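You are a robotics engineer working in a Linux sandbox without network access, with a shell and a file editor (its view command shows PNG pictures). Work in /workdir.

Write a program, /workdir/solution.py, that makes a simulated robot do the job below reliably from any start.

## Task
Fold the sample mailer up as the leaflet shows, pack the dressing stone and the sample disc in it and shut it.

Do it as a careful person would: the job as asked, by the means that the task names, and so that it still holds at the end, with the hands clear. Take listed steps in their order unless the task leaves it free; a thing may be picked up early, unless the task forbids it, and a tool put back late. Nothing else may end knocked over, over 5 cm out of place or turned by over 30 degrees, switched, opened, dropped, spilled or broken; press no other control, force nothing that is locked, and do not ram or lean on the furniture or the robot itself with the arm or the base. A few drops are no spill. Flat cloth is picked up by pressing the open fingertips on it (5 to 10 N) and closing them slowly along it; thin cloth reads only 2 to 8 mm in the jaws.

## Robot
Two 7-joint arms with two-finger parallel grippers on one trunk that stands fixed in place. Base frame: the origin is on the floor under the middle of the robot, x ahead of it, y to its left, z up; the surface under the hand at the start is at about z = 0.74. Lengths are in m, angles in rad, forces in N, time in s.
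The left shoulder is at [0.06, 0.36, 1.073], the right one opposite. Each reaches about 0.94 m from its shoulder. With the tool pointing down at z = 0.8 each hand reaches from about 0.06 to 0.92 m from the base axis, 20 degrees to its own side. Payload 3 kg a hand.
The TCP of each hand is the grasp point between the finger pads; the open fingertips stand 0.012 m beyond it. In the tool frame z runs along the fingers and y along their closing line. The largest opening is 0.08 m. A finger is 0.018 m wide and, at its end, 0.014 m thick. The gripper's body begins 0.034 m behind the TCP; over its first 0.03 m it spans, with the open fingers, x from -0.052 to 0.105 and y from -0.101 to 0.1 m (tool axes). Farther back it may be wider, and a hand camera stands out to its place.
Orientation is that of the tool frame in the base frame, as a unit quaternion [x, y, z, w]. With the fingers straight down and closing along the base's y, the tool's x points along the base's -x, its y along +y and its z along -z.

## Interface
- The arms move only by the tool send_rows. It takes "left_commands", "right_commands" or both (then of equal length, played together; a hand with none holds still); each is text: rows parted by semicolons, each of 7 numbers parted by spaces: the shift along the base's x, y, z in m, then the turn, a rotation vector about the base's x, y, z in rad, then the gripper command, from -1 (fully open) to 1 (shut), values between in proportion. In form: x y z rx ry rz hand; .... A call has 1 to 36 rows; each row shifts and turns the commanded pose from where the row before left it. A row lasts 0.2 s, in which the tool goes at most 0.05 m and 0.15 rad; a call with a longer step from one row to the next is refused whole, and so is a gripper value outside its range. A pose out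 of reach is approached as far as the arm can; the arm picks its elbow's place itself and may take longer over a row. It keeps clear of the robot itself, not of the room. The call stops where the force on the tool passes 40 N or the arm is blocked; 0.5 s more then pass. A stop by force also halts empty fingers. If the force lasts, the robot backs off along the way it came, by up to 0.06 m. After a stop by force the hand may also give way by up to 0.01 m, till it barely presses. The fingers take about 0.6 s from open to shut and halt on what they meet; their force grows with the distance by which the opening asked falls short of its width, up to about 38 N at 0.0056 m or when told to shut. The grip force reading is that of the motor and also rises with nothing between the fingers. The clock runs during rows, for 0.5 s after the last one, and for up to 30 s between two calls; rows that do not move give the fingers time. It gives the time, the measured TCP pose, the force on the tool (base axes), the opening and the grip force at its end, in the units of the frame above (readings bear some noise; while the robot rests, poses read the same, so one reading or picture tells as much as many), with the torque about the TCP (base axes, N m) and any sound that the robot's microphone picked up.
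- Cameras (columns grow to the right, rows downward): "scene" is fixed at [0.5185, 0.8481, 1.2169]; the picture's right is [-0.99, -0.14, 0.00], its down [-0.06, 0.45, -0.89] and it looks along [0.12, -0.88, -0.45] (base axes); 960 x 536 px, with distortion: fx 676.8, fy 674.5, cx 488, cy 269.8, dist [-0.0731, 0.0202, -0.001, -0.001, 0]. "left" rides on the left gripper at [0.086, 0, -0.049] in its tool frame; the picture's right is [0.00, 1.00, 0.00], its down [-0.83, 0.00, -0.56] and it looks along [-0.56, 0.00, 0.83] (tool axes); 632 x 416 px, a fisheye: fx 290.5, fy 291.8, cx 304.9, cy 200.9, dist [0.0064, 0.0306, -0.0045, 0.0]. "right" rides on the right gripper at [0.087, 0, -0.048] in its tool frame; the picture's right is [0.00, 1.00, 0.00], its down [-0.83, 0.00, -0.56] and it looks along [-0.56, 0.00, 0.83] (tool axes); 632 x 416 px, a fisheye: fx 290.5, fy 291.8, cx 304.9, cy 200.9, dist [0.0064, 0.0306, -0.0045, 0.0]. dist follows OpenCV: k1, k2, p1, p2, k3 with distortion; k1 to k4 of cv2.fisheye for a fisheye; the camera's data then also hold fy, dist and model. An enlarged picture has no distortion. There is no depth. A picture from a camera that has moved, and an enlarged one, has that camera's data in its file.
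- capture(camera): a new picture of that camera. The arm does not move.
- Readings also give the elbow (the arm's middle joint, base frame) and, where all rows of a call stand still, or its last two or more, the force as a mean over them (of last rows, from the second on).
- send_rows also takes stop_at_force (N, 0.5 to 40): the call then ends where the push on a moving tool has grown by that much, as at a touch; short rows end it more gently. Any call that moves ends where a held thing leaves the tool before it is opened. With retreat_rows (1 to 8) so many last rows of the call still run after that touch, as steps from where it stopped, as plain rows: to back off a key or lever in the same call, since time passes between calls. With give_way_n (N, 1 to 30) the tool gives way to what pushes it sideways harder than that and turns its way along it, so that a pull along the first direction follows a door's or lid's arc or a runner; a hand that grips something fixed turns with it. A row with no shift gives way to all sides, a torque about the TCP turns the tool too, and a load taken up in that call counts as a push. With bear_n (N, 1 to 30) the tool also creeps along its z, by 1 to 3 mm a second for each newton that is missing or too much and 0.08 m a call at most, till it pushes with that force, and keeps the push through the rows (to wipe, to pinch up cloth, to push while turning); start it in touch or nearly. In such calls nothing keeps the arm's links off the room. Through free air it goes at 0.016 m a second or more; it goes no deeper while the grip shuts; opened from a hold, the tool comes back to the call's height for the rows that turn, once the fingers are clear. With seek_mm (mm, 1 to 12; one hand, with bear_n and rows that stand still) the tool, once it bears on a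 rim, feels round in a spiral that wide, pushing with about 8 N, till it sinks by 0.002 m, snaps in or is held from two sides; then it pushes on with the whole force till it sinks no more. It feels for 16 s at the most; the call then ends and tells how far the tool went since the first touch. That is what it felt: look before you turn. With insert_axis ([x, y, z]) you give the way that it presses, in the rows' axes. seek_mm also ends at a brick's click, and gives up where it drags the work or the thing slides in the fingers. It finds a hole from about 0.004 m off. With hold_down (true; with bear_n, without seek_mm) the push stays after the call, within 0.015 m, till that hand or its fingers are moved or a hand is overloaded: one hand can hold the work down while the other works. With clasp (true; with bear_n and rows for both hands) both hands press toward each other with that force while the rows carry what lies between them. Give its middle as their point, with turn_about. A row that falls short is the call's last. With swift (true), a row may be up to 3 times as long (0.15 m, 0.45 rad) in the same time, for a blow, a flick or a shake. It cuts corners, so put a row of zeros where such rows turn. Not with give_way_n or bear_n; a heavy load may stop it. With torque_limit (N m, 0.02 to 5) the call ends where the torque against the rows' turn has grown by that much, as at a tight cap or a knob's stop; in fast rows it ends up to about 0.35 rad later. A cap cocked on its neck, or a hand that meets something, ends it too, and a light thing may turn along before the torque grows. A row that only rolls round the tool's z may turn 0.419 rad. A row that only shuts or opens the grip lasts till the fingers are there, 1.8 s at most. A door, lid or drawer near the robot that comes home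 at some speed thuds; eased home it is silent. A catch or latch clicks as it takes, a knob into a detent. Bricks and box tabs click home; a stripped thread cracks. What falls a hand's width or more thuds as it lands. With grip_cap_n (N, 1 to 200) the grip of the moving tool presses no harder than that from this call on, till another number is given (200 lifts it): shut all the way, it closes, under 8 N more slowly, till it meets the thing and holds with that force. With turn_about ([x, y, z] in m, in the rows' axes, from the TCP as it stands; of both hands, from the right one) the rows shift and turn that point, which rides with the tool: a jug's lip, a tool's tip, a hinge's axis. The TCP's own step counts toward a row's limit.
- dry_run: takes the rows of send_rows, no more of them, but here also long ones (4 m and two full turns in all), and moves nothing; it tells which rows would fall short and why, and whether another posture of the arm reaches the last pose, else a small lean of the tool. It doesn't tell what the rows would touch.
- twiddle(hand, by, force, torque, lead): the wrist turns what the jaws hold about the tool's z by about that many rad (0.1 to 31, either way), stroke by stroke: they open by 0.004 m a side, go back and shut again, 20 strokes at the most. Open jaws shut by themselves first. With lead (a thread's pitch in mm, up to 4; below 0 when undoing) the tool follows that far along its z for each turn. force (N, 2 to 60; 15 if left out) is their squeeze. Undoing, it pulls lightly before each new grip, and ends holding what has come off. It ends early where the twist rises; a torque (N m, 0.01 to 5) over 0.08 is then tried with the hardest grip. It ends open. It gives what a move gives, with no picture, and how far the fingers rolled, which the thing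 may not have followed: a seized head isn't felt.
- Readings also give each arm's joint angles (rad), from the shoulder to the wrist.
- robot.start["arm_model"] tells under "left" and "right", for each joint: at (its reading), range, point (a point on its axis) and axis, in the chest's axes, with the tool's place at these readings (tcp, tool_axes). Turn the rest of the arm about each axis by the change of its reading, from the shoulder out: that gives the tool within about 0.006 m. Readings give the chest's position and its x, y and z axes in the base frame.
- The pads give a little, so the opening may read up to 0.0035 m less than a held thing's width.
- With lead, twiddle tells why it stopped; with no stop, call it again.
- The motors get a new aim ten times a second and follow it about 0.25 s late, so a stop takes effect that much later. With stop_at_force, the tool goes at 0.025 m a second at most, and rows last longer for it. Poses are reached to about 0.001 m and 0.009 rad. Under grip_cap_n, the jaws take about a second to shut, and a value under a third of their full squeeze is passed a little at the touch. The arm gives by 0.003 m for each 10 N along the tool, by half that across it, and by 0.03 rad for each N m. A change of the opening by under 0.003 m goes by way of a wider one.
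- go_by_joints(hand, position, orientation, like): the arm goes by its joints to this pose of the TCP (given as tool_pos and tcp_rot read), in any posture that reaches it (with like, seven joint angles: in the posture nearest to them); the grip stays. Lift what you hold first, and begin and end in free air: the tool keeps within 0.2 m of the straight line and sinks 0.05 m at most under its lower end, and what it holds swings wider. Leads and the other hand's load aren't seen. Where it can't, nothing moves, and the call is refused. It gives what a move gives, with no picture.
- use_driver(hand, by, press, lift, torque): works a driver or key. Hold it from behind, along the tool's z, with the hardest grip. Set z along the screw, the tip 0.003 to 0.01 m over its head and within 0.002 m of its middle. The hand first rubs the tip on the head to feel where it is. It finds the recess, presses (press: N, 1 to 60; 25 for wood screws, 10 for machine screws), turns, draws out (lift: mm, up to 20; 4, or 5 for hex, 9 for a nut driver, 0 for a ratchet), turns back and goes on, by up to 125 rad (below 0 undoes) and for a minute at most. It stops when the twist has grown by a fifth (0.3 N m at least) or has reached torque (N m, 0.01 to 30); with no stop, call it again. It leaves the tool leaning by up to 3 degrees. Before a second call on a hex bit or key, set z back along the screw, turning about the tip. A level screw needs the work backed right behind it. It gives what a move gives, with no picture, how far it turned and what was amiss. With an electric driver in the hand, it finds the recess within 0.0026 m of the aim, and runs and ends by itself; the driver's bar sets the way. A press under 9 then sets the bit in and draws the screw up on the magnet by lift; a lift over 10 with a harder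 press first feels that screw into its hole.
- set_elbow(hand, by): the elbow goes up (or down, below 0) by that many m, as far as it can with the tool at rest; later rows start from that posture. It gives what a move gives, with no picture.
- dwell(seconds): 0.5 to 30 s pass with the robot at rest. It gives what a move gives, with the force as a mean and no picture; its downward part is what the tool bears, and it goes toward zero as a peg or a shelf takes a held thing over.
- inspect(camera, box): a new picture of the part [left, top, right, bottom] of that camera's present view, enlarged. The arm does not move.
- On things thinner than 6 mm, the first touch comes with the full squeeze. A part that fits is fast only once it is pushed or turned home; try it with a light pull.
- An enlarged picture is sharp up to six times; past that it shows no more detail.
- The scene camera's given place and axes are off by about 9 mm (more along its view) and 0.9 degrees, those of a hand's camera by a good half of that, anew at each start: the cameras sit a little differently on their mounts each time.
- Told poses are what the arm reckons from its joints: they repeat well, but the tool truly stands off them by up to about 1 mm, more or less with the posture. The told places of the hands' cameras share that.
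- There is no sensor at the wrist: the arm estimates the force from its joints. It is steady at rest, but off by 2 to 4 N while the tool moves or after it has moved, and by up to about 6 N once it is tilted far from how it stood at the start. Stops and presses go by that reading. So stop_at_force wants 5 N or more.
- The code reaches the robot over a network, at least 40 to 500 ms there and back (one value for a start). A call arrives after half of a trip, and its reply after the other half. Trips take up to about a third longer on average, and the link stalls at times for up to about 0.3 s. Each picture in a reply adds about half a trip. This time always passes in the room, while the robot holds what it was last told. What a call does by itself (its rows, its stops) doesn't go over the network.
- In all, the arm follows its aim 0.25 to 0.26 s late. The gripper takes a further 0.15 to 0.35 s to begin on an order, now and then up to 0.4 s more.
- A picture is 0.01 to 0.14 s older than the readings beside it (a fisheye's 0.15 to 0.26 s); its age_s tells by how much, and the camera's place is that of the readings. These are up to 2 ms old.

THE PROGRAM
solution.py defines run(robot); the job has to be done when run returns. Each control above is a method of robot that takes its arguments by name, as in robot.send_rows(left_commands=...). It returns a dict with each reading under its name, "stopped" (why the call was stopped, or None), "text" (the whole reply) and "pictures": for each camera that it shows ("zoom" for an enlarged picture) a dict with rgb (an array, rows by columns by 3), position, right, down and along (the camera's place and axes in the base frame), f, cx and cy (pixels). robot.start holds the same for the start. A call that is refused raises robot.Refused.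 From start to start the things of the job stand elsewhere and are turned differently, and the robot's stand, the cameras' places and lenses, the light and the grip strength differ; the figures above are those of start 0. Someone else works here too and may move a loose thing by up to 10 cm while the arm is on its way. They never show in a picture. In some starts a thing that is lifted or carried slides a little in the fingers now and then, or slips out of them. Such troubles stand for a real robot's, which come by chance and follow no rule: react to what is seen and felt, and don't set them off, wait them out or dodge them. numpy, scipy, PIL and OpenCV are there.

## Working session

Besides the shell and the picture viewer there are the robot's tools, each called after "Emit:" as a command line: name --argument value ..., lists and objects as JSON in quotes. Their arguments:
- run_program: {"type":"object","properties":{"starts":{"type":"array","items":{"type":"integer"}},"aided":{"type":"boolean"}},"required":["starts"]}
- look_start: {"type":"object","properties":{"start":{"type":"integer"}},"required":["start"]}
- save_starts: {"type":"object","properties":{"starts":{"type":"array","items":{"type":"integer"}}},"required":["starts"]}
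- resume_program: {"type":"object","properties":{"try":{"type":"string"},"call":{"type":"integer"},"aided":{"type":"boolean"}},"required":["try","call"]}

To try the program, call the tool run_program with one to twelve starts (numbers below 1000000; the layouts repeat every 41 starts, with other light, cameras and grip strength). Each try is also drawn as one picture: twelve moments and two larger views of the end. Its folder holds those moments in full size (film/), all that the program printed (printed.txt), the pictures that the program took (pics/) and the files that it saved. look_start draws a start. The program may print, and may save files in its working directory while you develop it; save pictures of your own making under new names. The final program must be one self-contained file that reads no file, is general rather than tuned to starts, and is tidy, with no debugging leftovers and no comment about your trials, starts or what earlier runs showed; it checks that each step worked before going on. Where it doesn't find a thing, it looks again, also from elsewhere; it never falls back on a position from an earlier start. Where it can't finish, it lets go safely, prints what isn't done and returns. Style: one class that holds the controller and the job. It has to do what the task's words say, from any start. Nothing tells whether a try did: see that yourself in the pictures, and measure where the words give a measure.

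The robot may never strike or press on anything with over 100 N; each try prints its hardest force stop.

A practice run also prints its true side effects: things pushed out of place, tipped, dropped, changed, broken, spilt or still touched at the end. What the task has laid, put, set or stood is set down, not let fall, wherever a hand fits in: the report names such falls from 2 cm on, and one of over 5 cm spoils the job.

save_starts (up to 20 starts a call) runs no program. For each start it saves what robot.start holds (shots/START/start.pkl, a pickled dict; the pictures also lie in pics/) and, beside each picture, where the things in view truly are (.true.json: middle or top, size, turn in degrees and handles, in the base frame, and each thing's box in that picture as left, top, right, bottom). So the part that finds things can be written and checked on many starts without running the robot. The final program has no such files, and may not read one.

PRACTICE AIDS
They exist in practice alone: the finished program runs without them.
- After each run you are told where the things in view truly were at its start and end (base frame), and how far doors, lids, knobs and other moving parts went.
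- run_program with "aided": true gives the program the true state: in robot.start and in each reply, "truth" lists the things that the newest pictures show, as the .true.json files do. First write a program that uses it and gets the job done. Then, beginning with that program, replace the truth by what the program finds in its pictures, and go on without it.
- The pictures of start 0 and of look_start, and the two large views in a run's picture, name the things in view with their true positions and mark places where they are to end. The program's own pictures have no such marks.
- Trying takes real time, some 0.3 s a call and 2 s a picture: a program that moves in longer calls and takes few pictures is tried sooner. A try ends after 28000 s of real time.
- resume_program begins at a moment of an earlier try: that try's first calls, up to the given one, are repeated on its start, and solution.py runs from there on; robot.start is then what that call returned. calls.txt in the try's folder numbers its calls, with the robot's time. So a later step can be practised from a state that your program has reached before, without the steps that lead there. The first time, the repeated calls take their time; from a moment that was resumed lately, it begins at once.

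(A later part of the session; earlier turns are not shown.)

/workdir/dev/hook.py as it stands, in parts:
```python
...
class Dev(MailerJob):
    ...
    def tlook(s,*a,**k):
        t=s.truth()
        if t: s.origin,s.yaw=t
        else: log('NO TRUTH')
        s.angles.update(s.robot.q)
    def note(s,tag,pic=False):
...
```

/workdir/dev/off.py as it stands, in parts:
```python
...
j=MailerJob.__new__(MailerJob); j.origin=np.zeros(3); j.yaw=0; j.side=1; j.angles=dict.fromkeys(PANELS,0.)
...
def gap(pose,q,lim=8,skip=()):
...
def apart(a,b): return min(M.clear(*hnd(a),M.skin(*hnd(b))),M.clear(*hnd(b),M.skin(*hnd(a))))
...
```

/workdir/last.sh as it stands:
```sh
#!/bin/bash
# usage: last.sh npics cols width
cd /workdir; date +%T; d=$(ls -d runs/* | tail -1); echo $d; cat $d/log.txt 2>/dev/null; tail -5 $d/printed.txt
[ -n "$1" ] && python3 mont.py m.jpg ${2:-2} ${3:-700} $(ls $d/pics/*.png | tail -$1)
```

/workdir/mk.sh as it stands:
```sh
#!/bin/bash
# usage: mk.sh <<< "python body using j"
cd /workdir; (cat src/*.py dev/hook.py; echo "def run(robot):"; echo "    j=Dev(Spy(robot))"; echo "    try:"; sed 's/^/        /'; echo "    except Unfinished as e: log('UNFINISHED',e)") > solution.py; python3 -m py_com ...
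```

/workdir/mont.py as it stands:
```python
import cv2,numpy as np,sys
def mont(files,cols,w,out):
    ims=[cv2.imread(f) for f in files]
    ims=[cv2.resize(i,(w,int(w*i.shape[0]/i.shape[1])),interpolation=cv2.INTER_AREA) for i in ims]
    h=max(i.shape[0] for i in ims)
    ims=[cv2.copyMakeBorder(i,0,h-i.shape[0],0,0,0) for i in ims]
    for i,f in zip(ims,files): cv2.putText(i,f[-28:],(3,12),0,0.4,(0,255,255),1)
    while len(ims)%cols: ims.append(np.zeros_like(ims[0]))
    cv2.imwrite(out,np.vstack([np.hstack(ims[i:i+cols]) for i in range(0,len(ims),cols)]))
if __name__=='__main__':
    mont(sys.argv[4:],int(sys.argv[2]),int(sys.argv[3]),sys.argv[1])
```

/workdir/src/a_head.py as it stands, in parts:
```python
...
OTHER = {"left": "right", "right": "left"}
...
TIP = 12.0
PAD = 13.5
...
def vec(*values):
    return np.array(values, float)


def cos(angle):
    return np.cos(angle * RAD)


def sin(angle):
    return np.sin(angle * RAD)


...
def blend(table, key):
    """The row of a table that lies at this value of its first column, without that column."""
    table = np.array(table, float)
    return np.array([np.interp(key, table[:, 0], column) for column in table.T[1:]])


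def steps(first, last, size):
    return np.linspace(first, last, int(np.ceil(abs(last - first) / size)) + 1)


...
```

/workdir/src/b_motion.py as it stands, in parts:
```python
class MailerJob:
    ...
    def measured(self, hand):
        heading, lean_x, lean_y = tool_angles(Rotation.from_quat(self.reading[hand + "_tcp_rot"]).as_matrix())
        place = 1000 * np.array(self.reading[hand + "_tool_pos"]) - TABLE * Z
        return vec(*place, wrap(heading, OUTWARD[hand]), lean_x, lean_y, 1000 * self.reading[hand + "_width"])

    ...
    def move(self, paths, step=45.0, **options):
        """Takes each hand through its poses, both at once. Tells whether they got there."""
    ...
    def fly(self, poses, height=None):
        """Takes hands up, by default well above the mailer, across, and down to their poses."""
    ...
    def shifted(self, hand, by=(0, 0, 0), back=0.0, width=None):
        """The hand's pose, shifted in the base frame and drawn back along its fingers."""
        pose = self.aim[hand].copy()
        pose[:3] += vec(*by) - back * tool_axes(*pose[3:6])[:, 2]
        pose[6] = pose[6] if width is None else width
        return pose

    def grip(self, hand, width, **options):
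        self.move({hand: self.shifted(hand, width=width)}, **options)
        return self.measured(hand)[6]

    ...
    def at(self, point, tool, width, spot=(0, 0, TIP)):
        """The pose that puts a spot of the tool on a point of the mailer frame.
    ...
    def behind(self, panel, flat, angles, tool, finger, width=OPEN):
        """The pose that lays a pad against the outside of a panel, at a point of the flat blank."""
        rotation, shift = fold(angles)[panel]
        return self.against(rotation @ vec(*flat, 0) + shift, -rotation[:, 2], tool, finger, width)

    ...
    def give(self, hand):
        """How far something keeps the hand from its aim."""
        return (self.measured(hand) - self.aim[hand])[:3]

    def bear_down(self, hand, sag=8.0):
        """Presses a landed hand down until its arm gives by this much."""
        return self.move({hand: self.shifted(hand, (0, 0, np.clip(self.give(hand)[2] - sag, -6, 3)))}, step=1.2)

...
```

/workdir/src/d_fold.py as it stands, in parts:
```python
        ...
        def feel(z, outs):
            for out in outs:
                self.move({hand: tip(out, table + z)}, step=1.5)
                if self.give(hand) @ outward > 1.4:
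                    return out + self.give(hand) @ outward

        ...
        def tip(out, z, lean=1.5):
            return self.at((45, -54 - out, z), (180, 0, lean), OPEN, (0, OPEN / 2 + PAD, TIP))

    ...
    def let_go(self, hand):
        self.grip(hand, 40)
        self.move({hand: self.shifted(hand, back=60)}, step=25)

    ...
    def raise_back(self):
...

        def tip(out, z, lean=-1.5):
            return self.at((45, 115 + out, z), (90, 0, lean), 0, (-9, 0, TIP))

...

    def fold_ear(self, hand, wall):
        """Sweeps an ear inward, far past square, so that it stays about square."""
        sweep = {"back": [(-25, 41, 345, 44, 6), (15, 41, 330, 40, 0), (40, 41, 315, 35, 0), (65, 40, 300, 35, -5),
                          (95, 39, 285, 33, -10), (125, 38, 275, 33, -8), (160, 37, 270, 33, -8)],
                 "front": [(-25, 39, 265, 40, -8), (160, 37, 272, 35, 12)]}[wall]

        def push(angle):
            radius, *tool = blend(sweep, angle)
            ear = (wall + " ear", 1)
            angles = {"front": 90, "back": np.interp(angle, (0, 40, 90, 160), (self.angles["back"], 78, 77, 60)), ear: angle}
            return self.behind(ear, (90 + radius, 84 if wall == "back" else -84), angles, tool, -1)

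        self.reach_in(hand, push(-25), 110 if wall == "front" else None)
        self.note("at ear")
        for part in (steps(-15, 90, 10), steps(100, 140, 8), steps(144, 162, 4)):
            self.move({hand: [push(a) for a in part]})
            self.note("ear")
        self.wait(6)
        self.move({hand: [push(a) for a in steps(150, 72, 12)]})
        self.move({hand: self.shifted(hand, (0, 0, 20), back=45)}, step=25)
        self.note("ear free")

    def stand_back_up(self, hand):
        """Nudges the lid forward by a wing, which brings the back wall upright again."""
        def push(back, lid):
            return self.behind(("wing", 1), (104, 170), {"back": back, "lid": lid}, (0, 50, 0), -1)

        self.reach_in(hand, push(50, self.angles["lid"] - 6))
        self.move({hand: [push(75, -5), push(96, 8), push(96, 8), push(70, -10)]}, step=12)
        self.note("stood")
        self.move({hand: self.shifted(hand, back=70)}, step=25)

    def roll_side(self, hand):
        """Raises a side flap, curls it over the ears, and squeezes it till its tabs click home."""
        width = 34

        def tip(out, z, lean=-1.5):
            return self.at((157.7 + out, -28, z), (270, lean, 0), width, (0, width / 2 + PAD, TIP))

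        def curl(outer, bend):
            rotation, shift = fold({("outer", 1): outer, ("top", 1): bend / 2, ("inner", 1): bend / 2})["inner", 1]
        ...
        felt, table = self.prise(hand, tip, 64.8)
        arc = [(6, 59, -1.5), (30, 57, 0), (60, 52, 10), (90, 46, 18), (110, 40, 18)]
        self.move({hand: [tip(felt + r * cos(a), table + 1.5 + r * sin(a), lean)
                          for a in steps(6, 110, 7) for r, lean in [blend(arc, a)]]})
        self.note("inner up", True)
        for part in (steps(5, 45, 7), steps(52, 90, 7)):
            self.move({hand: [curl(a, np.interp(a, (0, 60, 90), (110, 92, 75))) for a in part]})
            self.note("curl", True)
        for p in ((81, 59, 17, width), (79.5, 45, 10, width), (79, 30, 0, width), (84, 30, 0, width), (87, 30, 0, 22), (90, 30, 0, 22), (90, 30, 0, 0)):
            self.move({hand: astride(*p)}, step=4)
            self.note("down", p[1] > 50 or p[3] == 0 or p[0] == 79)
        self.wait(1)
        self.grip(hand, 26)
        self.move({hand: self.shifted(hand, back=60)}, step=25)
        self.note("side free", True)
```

```bash
cd /workdir && ./last.sh 8 4 480 | cut -c1-200
```

```text
17:14:06
runs/033_start16
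#9 swapped t=225 front=90 back=61 Lfe=96 Lbe=94 d=[0.6 0.7] -0.0 tilt0 |l e=[-0.6  0.6  5.9] F=[-1 -5 18] lw=2.7
#11 at ear t=230 front=90 back=61 Lfe=96 Lbe=94 d=[0.6 1. ] -0.1 tilt0 |l e=[-0.5  0.7  5.8] F=[-1 -4 15] lw=2.7 |r e=[1.5 0.3 0.8] F=[ 6 -1  1]
#12 ear t=234 front=90 back=76 lid=-9 Rbe=92 Lfe=96 Lbe=94 d=[1. 0.] -0.5 tilt0 |l e=[-0.4  0.7  5.8] F=[-1 -4 13] lw=2.7
#13 ear t=235 front=90 back=64 lid=-9 Rbe=139 Lfe=96 Lbe=94 d=[0.5 0.8] -0.1 tilt0 |l e=[-0.4  0.9  5.7] F=[ 0 -4 16] lw=2.7 |r e=[ 1.  -1.3  0.2] F=[ 5 -2 -2]
#14 ear t=237 front=90 back=60 lid=-9 Rbe=161 Lfe=96 Lbe=94 d=[0.5 1.1] -0.0 tilt0 |l e=[-0.4  1.   5.7] F=[-1 -4 14] lw=2.7
#17 ear free t=247 front=90 back=61 lid~-9 Rbe=94 Lfe=96 Lbe=94 d=[0.6 1.1] -0.1 tilt0 |l e=[-0.1  1.2  5.7] F=[ 0 -3 15] lw=2.7
#19 at ear t=250 front=90 back=61 lid~-9 Rbe=94 Lfe=96 Lbe=94 d=[0.7 1.1] -0.1 tilt0 |l e=[-0.   1.3  5.7] F=[-1 -4 14] lw=2.7
#20 ear t=253 front=90 back=61 lid~-9 Rfe=89 Rbe=94 Lfe=96 Lbe=94 d=[0.2 2.2] 0.5 tilt0 |l e=[-0.   1.5  5.6] F=[ 1 -1 12] lw=2.7
#21 ear t=255 front=90 back=61 lid=-9 Rfe=143 Rbe=94 Lfe=96 Lbe=94 d=[0.6 1.3] -0.2 tilt0 |l e=[-0.   1.3  5.5] F=[-1 -1 10] lw=2.7
#22 ear t=257 front=90 back=61 lid=-9 Rfe=165 Rbe=94 Lfe=96 Lbe=94 d=[0.9 1. ] -0.4 tilt0 |l e=[-0.   1.2  5.5] F=[ 0 -3 13] lw=2.7
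#25 ear free t=267 front=90 back=61 lid~-9 Rfe=97 Rbe=94 Lfe=96 Lbe=94 d=[1.  0.9] -0.4 tilt0 |l e=[0.1 1.3 5.2] F=[-1 -2 13] lw=2.7
#28 stood t=277 front=90 back=82 lid=-17 Rfe=97 Rbe=94 Rw=-10 Lfe=96 Lbe=94 d=[-0.4 -0.1] -0.4 tilt0 |l e=[-1.5  1.   4.9] F=[-3 -4 12] lw=2.7 |r e=[3.3 0.8 2.5] F=[7 0 3]
#29 ready t=279 front=90 back=78 lid~-17 Rfe=97 Rbe=94 Lfe=96 Lbe=94 d=[-0.2 -0.1] -0.3 tilt0 |l e=[-1.4  1.   4.8] F=[-2 -3 11] lw=2.7
#35 edge table -0.1 felt 0.5 t=289 front=90 back=77 lid=-14 Rfe=97 Rbe~94 Lfe=96 Lbe=94 d=[-0.4  1.1] -0.1 tilt0 |l e=[-1.   0.9  4.5] F=[-1 -3 13] lw=2.7 |r e=[ 3.5 -0.9 -0.1] F=[ 8  0 -2]
#36 up t=292 front=90 back=77 lid~-14 Rfe=97 Rbe=94 Rt=14 Ri=22 Lfe=96 Lbe=94 d=[-1.5  1.6] -0.0 tilt0 |l e=[-2.2  1.3  4.3] F=[-4 -2 11] lw=2.7 |r e=[ 3.9 -0.4  1.3] F=[12 -1  2]
#37 released t=294 front=90 back=77 lid=-14 Rfe=97 Rbe~94 Ri=6 Lfe=96 Lbe=94 d=[-0.6  1. ] -0.2 tilt0 |l e=[-1.7  1.3  4.3] F=[-2 -2 11] lw=2.7
#38 probe 64.0106853594205 t=296 front=90 back=77 lid=-14 Rfe=97 Rbe~94 Ri=6 Lfe=96 Lbe=94 d=[-0.9  1.4] -0.2 tilt0 |l e=[-1.8  1.4  4.3] F=[-2 -1 11] lw=2.7 |r e=[ 4.5 -0.4 -0.3] F=[11 -1  0]
#39 inner up t=299 front=90 back=77 lid~-14 Rfe=97 Rbe=94 Rt=9 Ri=105 Lfe=96 Lbe=94 d=[-1.9  1.8] -0.0 tilt0 |l e=[-2.6  1.6  4.2] F=[-4 -3 11] lw=2.7
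#41 curl t=301 front=90 back=77 lid~-14 Rfe=97 Rbe=94 Ro=28 Rt=10 Ri=100 Lfe=96 Lbe=94 d=[-1.4  2. ] -0.0 tilt0 |l e=[-2.   1.6  4.2] F=[-3 -2 13] lw=2.7
#43 curl t=304 front=90 back=77 lid~-14 Rfe=97 Rbe=94 Ro=30 Rt=10 Ri=113 Lfe=96 Lbe=94 d=[-1.   1.8] -0.1 tilt0 |l e=[-1.8  1.6  4.2] F=[-2 -2 10] lw=2.7 |r e=[ 0.7 -0.6 -0. ] F=[ 4 -3 -2]
#45 down t=305 front=90 back=77 lid~-14 Rfe=97 Rbe=94 Ro=26 Rt=9 Ri=125 Lfe=96 Lbe=94 d=[-0.9  1.8] -0.1 tilt0 |l e=[-1.7  1.5  4.2] F=[-3 -2 11] lw=2.7
#47 down t=306 front=90 back=77 lid~-14 Rfe=97 Rbe=94 Ro=23 Rt=9 Ri=136 Lfe=96 Lbe=94 d=[-0.8  1.8] -0.1 tilt0 |l e=[-1.7  1.6  4.1] F=[-3 -1 11] lw=2.7
#48 down t=308 front=90 back=77 lid~-14 Rfe=97 Rbe=94 Ro=20 Rt=9 Ri=148 Lfe=96 Lbe=94 d=[-0.8  1.8] -0.1 tilt0 |l e=[-1.9  1.6  4.4] F=[-3 -2 12] lw=2.7
#50 down t=309 front=90 back=77 lid~-14 Rfe=97 Rbe=94 Ro=12 Rt=8 Ri=148 Lfe=96 Lbe=94 d=[-0.7  1.8] -0.1 tilt0 |l e=[-1.9  1.6  4.4] F=[-3 -3 10] lw=2.7
#51 down t=310 front=90 back=77 lid~-14 Rfe=97 Rbe=94 Ro=16 Rt=8 Ri=149 Lfe=96 Lbe=94 d=[-0.7  1.8] -0.1 tilt0 |l e=[-1.8  1.6  4.4] F=[-2 -1  9] lw=2.7
#52 down t=311 front=90 back=77 lid~-14 Rfe=97 Rbe=94 Ro=12 Rt=8 Ri=149 Lfe=96 Lbe=94 d=[-0.6  1.8] -0.1 tilt0 |l e=[-1.8  1.6  4.4] F=[-3 -2  9] lw=2.7
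#53 down t=312 front=90 back=76 lid~-14 Rfe=90 Rbe=94 Ro=13 Rt=7 Ri=150 Lfe=96 Lbe=94 d=[-0.4  1.6] -0.2 tilt0 |l e=[-0.9  1.5  4.6] F=[-1 -2 10] lw=2.7 rw=2.7
#57 side free t=316 front=90 back=76 lid~-14 Rfe=90 Rbe=94 Ro=11 Ri=88 Lfe=96 Lbe=94 d=[0.3 1.5] -0.2 tilt0 |l e=[-0.5  1.4  4.6] F=[-1  0 10] lw=2.7
```

View /workdir/m.jpg

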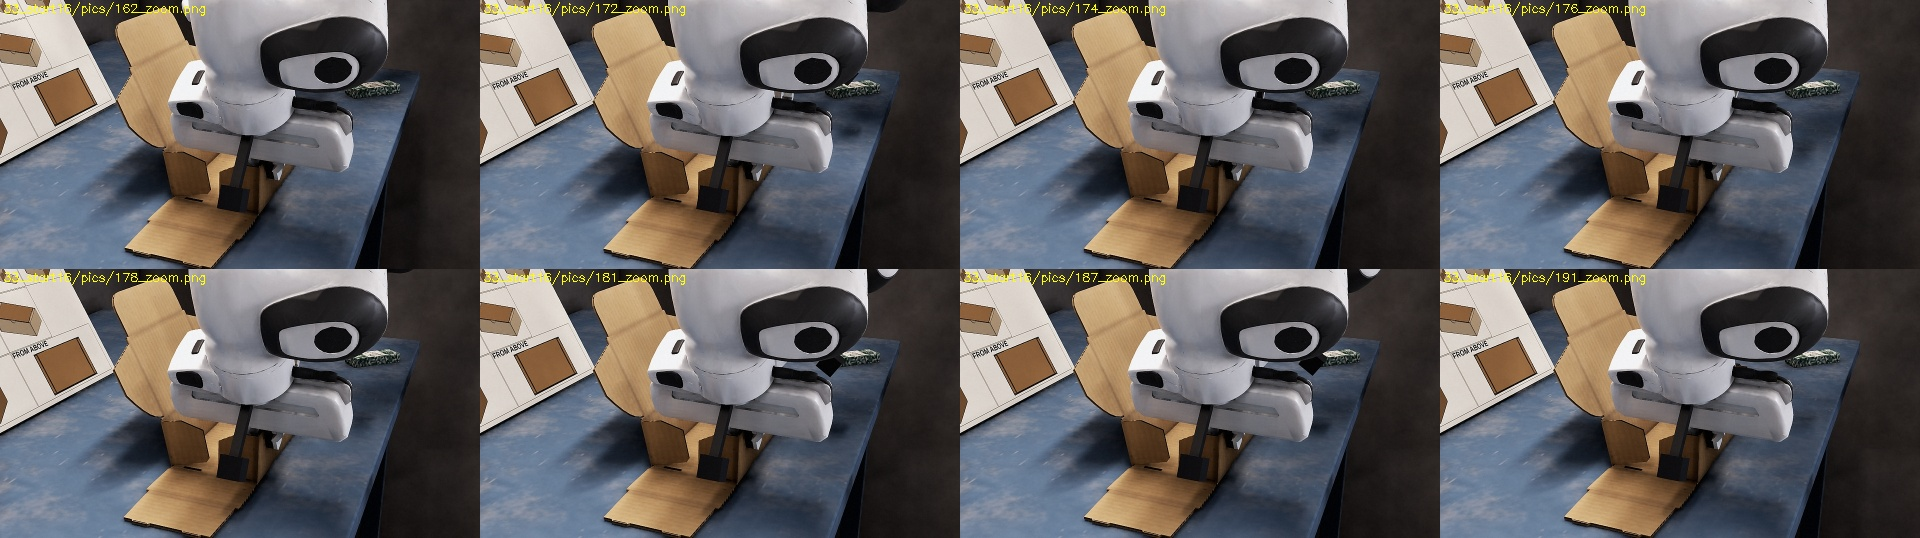

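```bash
cd /workdir && python3 - <<'E'
p='src/d_fold.py'; s=open(p).read()
i=s.index("        def tip(out, z, lean=-1.5):\n            return self.at((157.7"); k=s.index("        for p in ((81, 59, 17")
s=s[:i]+'''        def tip(out, z, lean=0.0):
            return self.at((93.3 + out, -28, z), (270, lean, 0), width, (0, width / 2 + PAD, TIP))

        def astride(u, z, lean, opening):
            return self.at((u, -28, z), (270, lean, 0), opening)

        holder = OTHER[hand]
        down = self.shifted(holder, self.give(holder) * Z - 1.5 * Z)
        self.fly({hand: tip(145, 6)}, 90)
        self.move({holder: down + vec(0, 0, 26, 0, 0, 0, 0)}, step=6)
        self.note("lifted")
        self.move({hand: tip(134, 4)})
        edge = self.feel(hand, [tip(out, 4) for out in (126, 122, 118)])
        self.note("felt %s" % edge)
        self.move({hand: tip(122 + edge, 4), holder: [down + vec(0, 0, h, 0, 0, 0, 0) for h in (24, 19, 13, 8, 5, 3, 1.5, 0)]})
        self.bear_down(holder)
        self.note("set down")
        arc = [(0, 122 + edge, 0), (30, 122 + edge, 0), (90, 119, 18)]
        for part in (steps(3, 30, 4), steps(36, 89, 7)):
            self.move({hand: [tip(r * cos(a), 1.5 + r * sin(a), lean) for a in part for r, lean in [blend(arc, a)]]})
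            self.note("up")
        for part in (steps(92, 125, 5), steps(132, 163, 7)):
            self.move({hand: [tip(r * cos(a), 62.5 + r * sin(a), 18) for a in part for r in [np.interp(a, (90, 163), (57, 42))]]})
            self.note("curl")
'''+s[k:]
s=s.replace('self.note("down", p[1] > 50 or p[3] == 0 or p[0] == 79)','self.note("down")')
open(p,'w').write(s)
p='src/b_motion.py'; s=open(p).read()
s+='''    def feel(self, hand, poses):
        """Goes slowly along poses in a line till something resists.

        Returns how far before the first pose that was, or None if nothing was there.
        """
        way_back = (poses[0] - poses[-1])[:3] / np.linalg.norm((poses[0] - poses[-1])[:3])
        for pose in poses:
            self.move({hand: pose}, step=1.5)
            if self.give(hand) @ way_back > 1.4:
                return (self.measured(hand) - poses[0])[:3] @ way_back
        return None

'''
open(p,'w').write(s)
E
cat > /tmp/t.py <<'E'
exec(open('dev/off.py').read())
H=j.at((-60,-54,50),(180,-30,0),3,(0,0,0))
for tool,flat,f,w in (((0,50,0),(104,170),-1,80),((0,55,10),(112,180),-1,80),((330,50,10),(110,175),-1,80),((300,45,10),(110,185),0,0),((20,45,20),(110,185),0,0)):
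  print(tool)
  for b,l in ((55,-12),(75,-5),(96,8)):
    q={'front':90,'back':b,'lid':l,('back ear',1):92,('front ear',1):92}; p=j.behind(('wing',1),flat,q,tool,f,w); print('  ',b,p[:3],gap(p,q,12),'H %.0f'%apart(p,H), gap(H,q,10,('front',)))
E
python3 /tmp/t.py; sed -n 123p runs/033_start16/calls.txt
./mk.sh <<'E'
j.robot.capture(camera='scene'); j.tlook(); j.side=1; j.aim['left'][2]-=4.8; j.aim['left'][6]=0; j.quiet=['lid',('front ear',-1),('back ear',-1)]
j.roll_side('right'); j.robot.capture(camera='right')
E
```

```text
(0, 50, 0)
   55 [107.8  93.6  80.3] fin-1/Rw:-5 body/Rw:-4 pad-1/Rw:1 pad-1/lid:11 H 96 
   75 [107.8  53.7 111. ] body/Rw:-4 fin-1/Rw:-0 pad-1/Rw:2 pad-1/lid:10 H 108 
   96 [107.8  -2.1 121.3] body/Rw:0 pad-1/Rw:2 fin-1/Rw:6 pad-1/lid:10 H 114 body/Lw:-15 body/lid:-13 body/back:9 body/tuck:9
(0, 55, 10)
   55 [119.7 101.4  94.5] fin-1/Rw:-1 pad-1/Rw:2 body/Rw:7 H 116 
   75 [119.7  56.6 127.6] pad-1/Rw:2 fin-1/Rw:3 body/Rw:10 H 133 
   96 [119.7  -2.  137.8] pad-1/Rw:2 fin-1/Rw:6 H 125 body/Lw:-15 body/lid:-13 body/back:9 body/tuck:9
(330, 50, 10)
   55 [101.6 103.7 110.6] fin-1/Rw:-4 pad-1/Rw:2 body/Rw:4 H 105 
   75 [101.6  63.7 140. ] pad-1/Rw:2 fin-1/Rw:2 body/Rw:5 H 103 
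   96 [101.6   9.1 150.9] pad-1/Rw:2 fin-1/Rw:5 body/Rw:12 H 106 body/Lw:-15 body/lid:-13 body/back:9 body/tuck:9
(300, 45, 10)
   55 [113.5 151.4  91.5] fin+1/Rw:-7 pad+1/Rw:-1 fin-1/Rw:2 pad-1/Rw:5 body/Rw:8 H 40 
   75 [113.5 107.4 125. ] fin+1/Rw:-5 pad+1/Rw:-1 fin-1/Rw:5 pad-1/Rw:5 pad+1/lid:11 body/Rw:12 H 127 
   96 [113.5  44.4 136.8] pad+1/Rw:0 pad-1/Rw:3 fin+1/Rw:3 fin-1/Rw:6 pad+1/lid:12 H 117 body/Lw:-15 body/lid:-13 body/back:9 body/tuck:9
(20, 45, 20)
   55 [113.5 152.1  91.4] fin+1/Rw:-9 pad+1/Rw:-0 fin-1/Rw:4 pad-1/Rw:5 body/Rw:10 H 144 
   75 [113.5 106.5 125.4] fin+1/Rw:-7 pad+1/Rw:-3 pad-1/Rw:6 fin-1/Rw:8 H 145 
   96 [113.5  42.7 136. ] pad+1/Rw:-3 fin+1/Rw:2 pad-1/Rw:6 H 122 body/Lw:-15 body/lid:-13 body/back:9 body/tuck:9
123 278.6 s send_rows
```

Emit:
resume_program --try "033_start16" --call 123 --aided true

```text
start 16: the program ran to its end; ended at 313 s after 24 calls; force stops 0; side effects: sample box front is still touched; picture: runs/034_start16/film.png
truly, at the start (base frame, m): sample mailer middle [0.529, 0.054, 0.741], turned -108.0 degrees; dressing stone middle [0.575, -0.263, 0.748], turned 28.0 degrees; sample mailer inside top [0.533, 0.053, 0.743], turned -108.0 degrees; sample disc middle [0.755, 0.285, 0.748], turned 93.0 degrees; sample mailer right inner wall middle [0.471, -0.128, 0.741], turned to 0.0 degrees (shut 90.0, open 0.0); sample mailer right wall top middle [0.481, -0.096, 0.741], turned to 0.0 degrees (shut 90.0, open 0.0); sample mailer left front ear middle [0.485, 0.188, 0.741], turned to -0.0 degrees (shut 90.0, open 0.0); sample mailer right outer wall middle [0.492, -0.064, 0.741], turned to -0.0 degrees (shut 90.0, open 0.0); sample mailer right back ear middle [0.574, -0.079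, 0.741], turned to 0.0 degrees (shut 90.0, open 0.0); sample mailer left wall top middle [0.577, 0.205, 0.741], turned to 0.0 degrees (shut 90.0, open 0.0); sample mailer left inner wall middle [0.588, 0.236, 0.741], turned to 0.0 degrees (shut 90.0, open 0.0); sample mailer left outer wall middle [0.567, 0.172, 0.741], turned to -0.0 degrees (shut 90.0, open 0.0); sample mailer right front ear middle [0.416, -0.029, 0.741], turned to -0.0 degrees (shut 90.0, open 0.0); sample mailer right lid wing middle [0.658, -0.096, 0.741], turned to 0.0 degrees (shut 90.0, open 0.0); sample mailer front wall middle [0.449, 0.08, 0.741], turned to 0.0 degrees (shut 90.0, open 0.0); sample mailer left back ear middle [0.643, 0.137, 0.741], turned to 0.0 degrees (shut 90.0, open 0.0)
truly, at the end (base frame, m): sample mailer middle [0.562, -0.002, 0.742], turned -91.0 degrees; dressing stone middle [0.46, -0.45, 0.748], turned 45.0 degrees; sample mailer inside top [0.566, -0.002, 0.743], turned -91.0 degrees; sample mailer left front ear middle [0.533, 0.085, 0.771], turned to 95.9 degrees (shut 90.0, open 0.0); sample mailer right inner wall middle [0.561, -0.108, 0.81], turned to 65.6 degrees (shut 90.0, open 0.0); sample mailer front wall middle [0.508, -0.002, 0.772], turned to 90.0 degrees (shut 90.0, open 0.0); sample mailer right front ear middle [0.531, -0.091, 0.771], turned to 91.0 degrees (shut 90.0, open 0.0); sample mailer right wall top middle [0.56, -0.135, 0.792], turned to 35.7 degrees (shut 90.0, open 0.0); sample mailer right outer wall middle [0.561, -0.115, 0.765], turned to 50.7 degrees (shut 90.0, open 0.0); sample mailer right back ear middle [0.599, -0.094, 0.776], turned to 88.0 degrees (shut 90.0, open 0.0); sample mailer left outer wall middle [0.564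, 0.122, 0.742], turned to 0.6 degrees (shut 90.0, open 0.0); sample mailer left back ear middle [0.601, 0.085, 0.776], turned to 94.1 degrees (shut 90.0, open 0.0); sample mailer left wall top middle [0.564, 0.155, 0.742], turned to -0.0 degrees (shut 90.0, open 0.0); sample mailer right lid wing middle [0.654, -0.108, 0.847], turned to -0.6 degrees (shut 90.0, open 0.0); sample mailer back wall middle [0.624, -0.003, 0.771], turned to 75.8 degrees (shut 90.0, open 0.0); sample mailer left inner wall middle [0.565, 0.189, 0.743], turned to -0.1 degrees (shut 90.0, open 0.0)
truly, parts that move: sample mailer right inner wall turns from 90 (shut) to 0 (open) degrees: 0 at the start, 0 to 118.6 on the way, 65.6 at the end; sample mailer right wall top turns from 90 (shut) to 0 (open) degrees: 0 at the start, -0.4 to 71.1 on the way, 35.7 at the end; sample mailer left front ear turns from 90 (shut) to 0 (open) degrees: -0 at the start, -0 to 96 on the way, 95.9 at the end; sample mailer right outer wall turns from 90 (shut) to 0 (open) degrees: -0 at the start, -0 to 90.6 on the way, 50.7 at the end; sample mailer right back ear turns from 90 (shut) to 0 (open) degrees: 0 at the start, -0.9 to 160.9 on the way, 88 at the end; sample mailer left wall top turns from 90 (shut) to 0 (open) degrees: 0 at the start, 0 to 0 on the way, -0 at the end; sample mailer left inner wall turns from 90 (shut) to 0 (open) degrees: 0 at the start, -0.1 to 0 on the way, -0.1 at the end; sample mailer left outer wall turns from 90 (shut) to 0 (open) degrees: -0 at the start, -0 to 0.7 on the way, 0.6 at the end
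```

```bash
cd /workdir && ./last.sh 1 1 632 | cut -c1-200
```

```text
17:19:17
runs/034_start16
#3 lifted t=285 front=77 back=74 Rfe=97 Rbe~94 d=[ 1.3 -0.1] -0.5 tilt13 lw=2.7
#5 felt 3.3092363395151794 t=288 front=78 back=74 Rfe=97 Rbe~94 d=[-2.4  0.5] -0.4 tilt12 |l e=[-1.9 -0.3  0. ] F=[-7 -2  0] lw=2.7 |r e=[ 3.3  0.8 -0.5] F=[ 9  0 -2]
#7 set down t=292 front=91 back=74 Rfe=97 Rbe~94 Ro=3 Rt=5 Ri=4 d=[-1.3 -2. ] -0.2 tilt0 |l e=[-1.3  0.1  7.5] F=[-6 -4 16] lw=2.7 |r e=[1.9 0.5 0. ] F=[ 7  0 -1]
#8 up t=294 front=91 back=74 Rfe=97 Rbe=94 Ro=21 Rt=12 Ri=11 d=[-0.8 -1.9] -0.3 tilt0 |l e=[-1.   0.2  7.4] F=[-5 -4 17] lw=2.7
#9 up t=296 front=90 back=74 Rfe=97 Rbe=94 Ro=72 Rt=22 Ri=14 d=[-0.8 -1.4] -0.3 tilt0 |l e=[-1.   0.3  7.5] F=[-4 -4 17] lw=2.7 |r e=[-0.5 -0.1  0.9] F=[ 5 -1 -2]
#10 curl t=298 front=90 back=74 Rfe=97 Rbe=94 Ro=91 Rt=23 Ri=14 d=[-0.5 -1.4] -0.2 tilt0 |l e=[-0.8  0.3  7.5] F=[-4 -5 19] lw=2.7
#11 curl t=300 front=90 back=74 Rfe=97 Rbe=94 Ro=87 Rt=70 Ri=13 d=[-0.4 -1.4] -0.2 tilt0 |l e=[-0.7  0.3  7.5] F=[-3 -4 18] lw=2.7
#12 down t=301 front=90 back=74 Rfe=97 Rbe=96 Ro=87 Rt=71 Ri=24 d=[-0.4 -1.3] -0.2 tilt0 |l e=[-0.6  0.3  7.5] F=[-4 -3 16] lw=2.7
#13 down t=302 front=90 back=74 Rfe=97 Rbe=89 Ro=87 Rt=59 Ri=70 d=[-0.4 -1.2] -0.2 tilt0 |l e=[-0.5  0.3  7.4] F=[-4 -4 16] lw=2.7
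#14 down t=304 front=90 back=74 Rfe=97 Rbe=89 Ro=88 Rt=52 Ri=94 d=[-0.1 -1.2] -0.2 tilt0 |l e=[-0.2  0.1  7.5] F=[-4 -2 15] lw=2.7
#15 down t=305 front=90 back=74 Rfe=96 Rbe=89 Ro=89 Rt=50 Ri=98 d=[ 1.2 -1.3] -0.3 tilt0 |l e=[0.7 0.3 7.2] F=[-1 -3 18] lw=2.7
#16 down t=306 front=90 back=74 Rfe=93 Rbe=89 Ro=89 Rt=46 Ri=110 d=[ 1.9 -1. ] -0.2 tilt0 |l e=[1.6 0.5 7.2] F=[ 2 -3 19] lw=2.7 rw=23.5
#17 down t=307 front=90 back=75 Rfe=93 Rbe=89 Ro=89 Rt=45 Ri=111 d=[ 2.5 -1.2] -0.3 tilt0 |l e=[2.1 0.4 7.1] F=[ 3 -2 15] lw=2.7 |r e=[-4.5 -0.4  0.5] F=[-9 -1  0] rw=24.1
#18 down t=308 front=90 back=75 Rfe=92 Rbe=90 Ro=90 Rt=47 Ri=119 d=[ 2.7 -1.1] -0.1 tilt0 |l e=[2.3 0.4 7.1] F=[ 3 -3 18] lw=2.7 rw=16.7
#21 side free t=313 front=90 back=76 Rfe=91 Rbe=88 Ro=51 Rt=36 Ri=66 d=[ 2.7 -1.1] -0.2 tilt0 |l e=[2.4 0.5 7.1] F=[ 4 -4 18] lw=2.7
```

View /workdir/m.jpg

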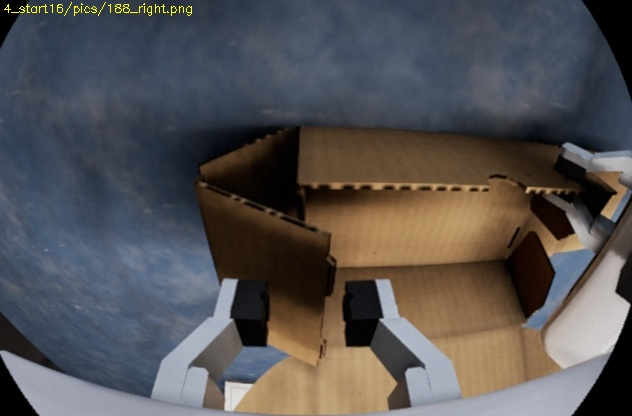

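```bash
cd /workdir && python3 - <<'E'
p='src/d_fold.py'; s=open(p).read()
i=s.index("    def stand_back_up"); k=s.index("    def roll_side")
s=s[:i]+'''    def brace(self, hand):
        """Pinches the front wall with the hand's body lying on the left ears, which rights the back wall."""
        def pose(v, z, width=72):
            return self.at((-43.5, v - 54, z + 35.4), (180, -40, 0), width)

        self.fly({hand: pose(27, 45)})
        self.move({hand: [pose(27, z) for z in (25, 14, 8, 5, 3, 1.5, 0, -1)]})
        self.note("on ear")
        self.move({hand: pose(0, -1.5)}, step=3)
        self.note("drawn")
        self.grip(hand, 0)
        self.bear_down(hand)
        self.note("braced", True)

'''+s[k:]
s=s.replace('''np.interp(angle, (0, 40, 90, 160), (self.angles["back"], 78, 77, 60))''','''np.interp(angle, (0, 40, 90, 160), leans)''').replace("def fold_ear(self, hand, wall):","def fold_ear(self, hand, wall, leans=(84,) * 4):")
open(p,'w').write(s)
E
./mk.sh <<'E'
j.robot.capture(camera='scene'); j.tlook(); j.side=1; j.aim['right'][2]-=7.2; j.aim['right'][6]=0
j.brace('left'); j.bear_down('right',0); j.bear_down('right',0); j.let_go('right'); j.note('swapped'); j.quiet=[('front ear',-1),('back ear',-1)]
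if j.robot.q['back']<80: return
j.fold_ear('right','back'); j.fold_ear('right','front'); j.note('ready'); j.roll_side('right'); j.robot.capture(camera='right')
E
```

```text
(no output)
```

Emit:
resume_program --try "032_start16" --call 94 --aided true

```text
start 16: the program ran to its end; ended at 229 s after 12 calls; force stops 0; side effects: sample box front is still touched; picture: runs/035_start16/film.png
truly, at the start (base frame, m): sample mailer middle [0.529, 0.054, 0.741], turned -108.0 degrees; dressing stone middle [0.575, -0.263, 0.748], turned 28.0 degrees; sample mailer inside top [0.533, 0.053, 0.743], turned -108.0 degrees; sample disc middle [0.755, 0.285, 0.748], turned 93.0 degrees; sample mailer right inner wall middle [0.471, -0.128, 0.741], turned to 0.0 degrees (shut 90.0, open 0.0); sample mailer right wall top middle [0.481, -0.096, 0.741], turned to 0.0 degrees (shut 90.0, open 0.0); sample mailer left front ear middle [0.485, 0.188, 0.741], turned to -0.0 degrees (shut 90.0, open 0.0); sample mailer right outer wall middle [0.492, -0.064, 0.741], turned to -0.0 degrees (shut 90.0, open 0.0); sample mailer right back ear middle [0.574, -0.079, 0.741], turned to 0.0 degrees (shut 90.0, open 0.0); sample mailer left wall top middle [0.577, 0.205, 0.741], turned to 0.0 degrees (shut 90.0, open 0.0); sample mailer left inner wall middle [0.588, 0.236, 0.741], turned to 0.0 degrees (shut 90.0, open 0.0); sample mailer left outer wall middle [0.567, 0.172, 0.741], turned to -0.0 degrees (shut 90.0, open 0.0); sample mailer right front ear middle [0.416, -0.029, 0.741], turned to -0.0 degrees (shut 90.0, open 0.0); sample mailer right lid wing middle [0.658, -0.096, 0.741], turned to 0.0 degrees (shut 90.0, open 0.0); sample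 mailer front wall middle [0.449, 0.08, 0.741], turned to 0.0 degrees (shut 90.0, open 0.0); sample mailer left back ear middle [0.643, 0.137, 0.741], turned to 0.0 degrees (shut 90.0, open 0.0)
truly, at the end (base frame, m): sample mailer middle [0.561, 0.0, 0.742], turned -90.0 degrees; dressing stone middle [0.46, -0.45, 0.748], turned 45.0 degrees; sample mailer inside top [0.565, 0.0, 0.743], turned -90.0 degrees; sample mailer left front ear middle [0.531, 0.088, 0.77], turned to 95.9 degrees (shut 90.0, open 0.0); sample mailer front wall middle [0.508, 0.0, 0.772], turned to 90.3 degrees (shut 90.0, open 0.0); sample mailer right front ear middle [0.507, -0.113, 0.771], turned to -0.9 degrees (shut 90.0, open 0.0); sample mailer left back ear middle [0.599, 0.089, 0.775], turned to 92.9 degrees (shut 90.0, open 0.0); sample mailer left outer wall middle [0.562, 0.124, 0.742], turned to 0.4 degrees (shut 90.0, open 0.0); sample mailer right outer wall middle [0.561, -0.124, 0.742], turned to 0.2 degrees (shut 90.0, open 0.0); sample mailer left wall top middle [0.562, 0.158, 0.742], turned to 0.0 degrees (shut 90.0, open 0.0); sample mailer back wall middle [0.622, 0.0, 0.772], turned to 77.5 degrees (shut 90.0, open 0.0); sample mailer right wall top middle [0.561, -0.158, 0.742], turned to -0.3 degrees (shut 90.0, open 0.0); sample mailer right back ear middle [0.622, -0.114, 0.77], turned to -0.8 degrees (shut 90.0, open 0.0); sample mailer right lid wing middle [0.647, -0.104, 0.85], turned to 0.2 degrees (shut 90.0, open 0.0); sample mailer right inner wall middle [0.561, -0.191, 0.742], turned to 0.4 degrees (shut 90.0, open 0.0); sample mailer left inner wall middle [0.562, 0.191, 0.742], turned to -0.0 degrees (shut 90.0, open 0.0)
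truly, parts that move: sample mailer right inner wall turns from 90 (shut) to 0 (open) degrees: 0 at the start, 0 to 0.4 on the way, 0.4 at the end; sample mailer right wall top turns from 90 (shut) to 0 (open) degrees: 0 at the start, -0.3 to 0 on the way, -0.3 at the end; sample mailer left front ear turns from 90 (shut) to 0 (open) degrees: -0 at the start, -0 to 96 on the way, 95.9 at the end; sample mailer right outer wall turns from 90 (shut) to 0 (open) degrees: -0 at the start, -0 to 0.2 on the way, 0.2 at the end; sample mailer right back ear turns from 90 (shut) to 0 (open) degrees: 0 at the start, -0.9 to 0 on the way, -0.8 at the end; sample mailer left wall top turns from 90 (shut) to 0 (open) degrees: 0 at the start, 0 to 0 on the way, 0 at the end; sample mailer left inner wall turns from 90 (shut) to 0 (open) degrees: 0 at the start, 0 to 0 on the way, -0 at the end; sample mailer left outer wall turns from 90 (shut) to 0 (open) degrees: -0 at the start, -0 to 0.4 on the way, 0.4 at the end
```

```bash
cd /workdir && ./last.sh 3 3 520 | cut -c1-200
```

```text
17:21:48
runs/035_start16
#3 on ear t=218 front=90 back=60 lid=-9 Lfe=96 Lbe=94 d=[ 0.  -0.3] 0.2 tilt0 |l e=[ 0.1 -0.2  2.4] F=[ 0 -3  4] |r e=[0.  0.  7.1] F=[ 2 -2 15] rw=2.7
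#4 drawn t=220 front=89 back=78 lid~-9 Lfe=96 Lbe=93 d=[-0.1 -0.3] 0.3 tilt0 |l e=[-1.4  1.4  2.3] F=[0 2 5] |r e=[ 0.  -0.4  7. ] F=[ 3 -2 15] rw=2.7
#6 braced t=224 front=90 back=78 lid~-9 Lfe=96 Lbe=93 d=[-0.3 -0.1] 0.2 tilt0 |l e=[-1.2 -0.1  8. ] F=[ 1 -6 22] lw=2.7 |r e=[-0.2  0.4  6.9] F=[ 2 -1 15] rw=2.7
#12 swapped t=229 front=90 back=78 lid~-9 Lfe=96 Lbe=93 d=[0.  0.2] 0.1 tilt0 |l e=[-1.1  0.2  7.9] F=[-2 -6 24] lw=2.7
```

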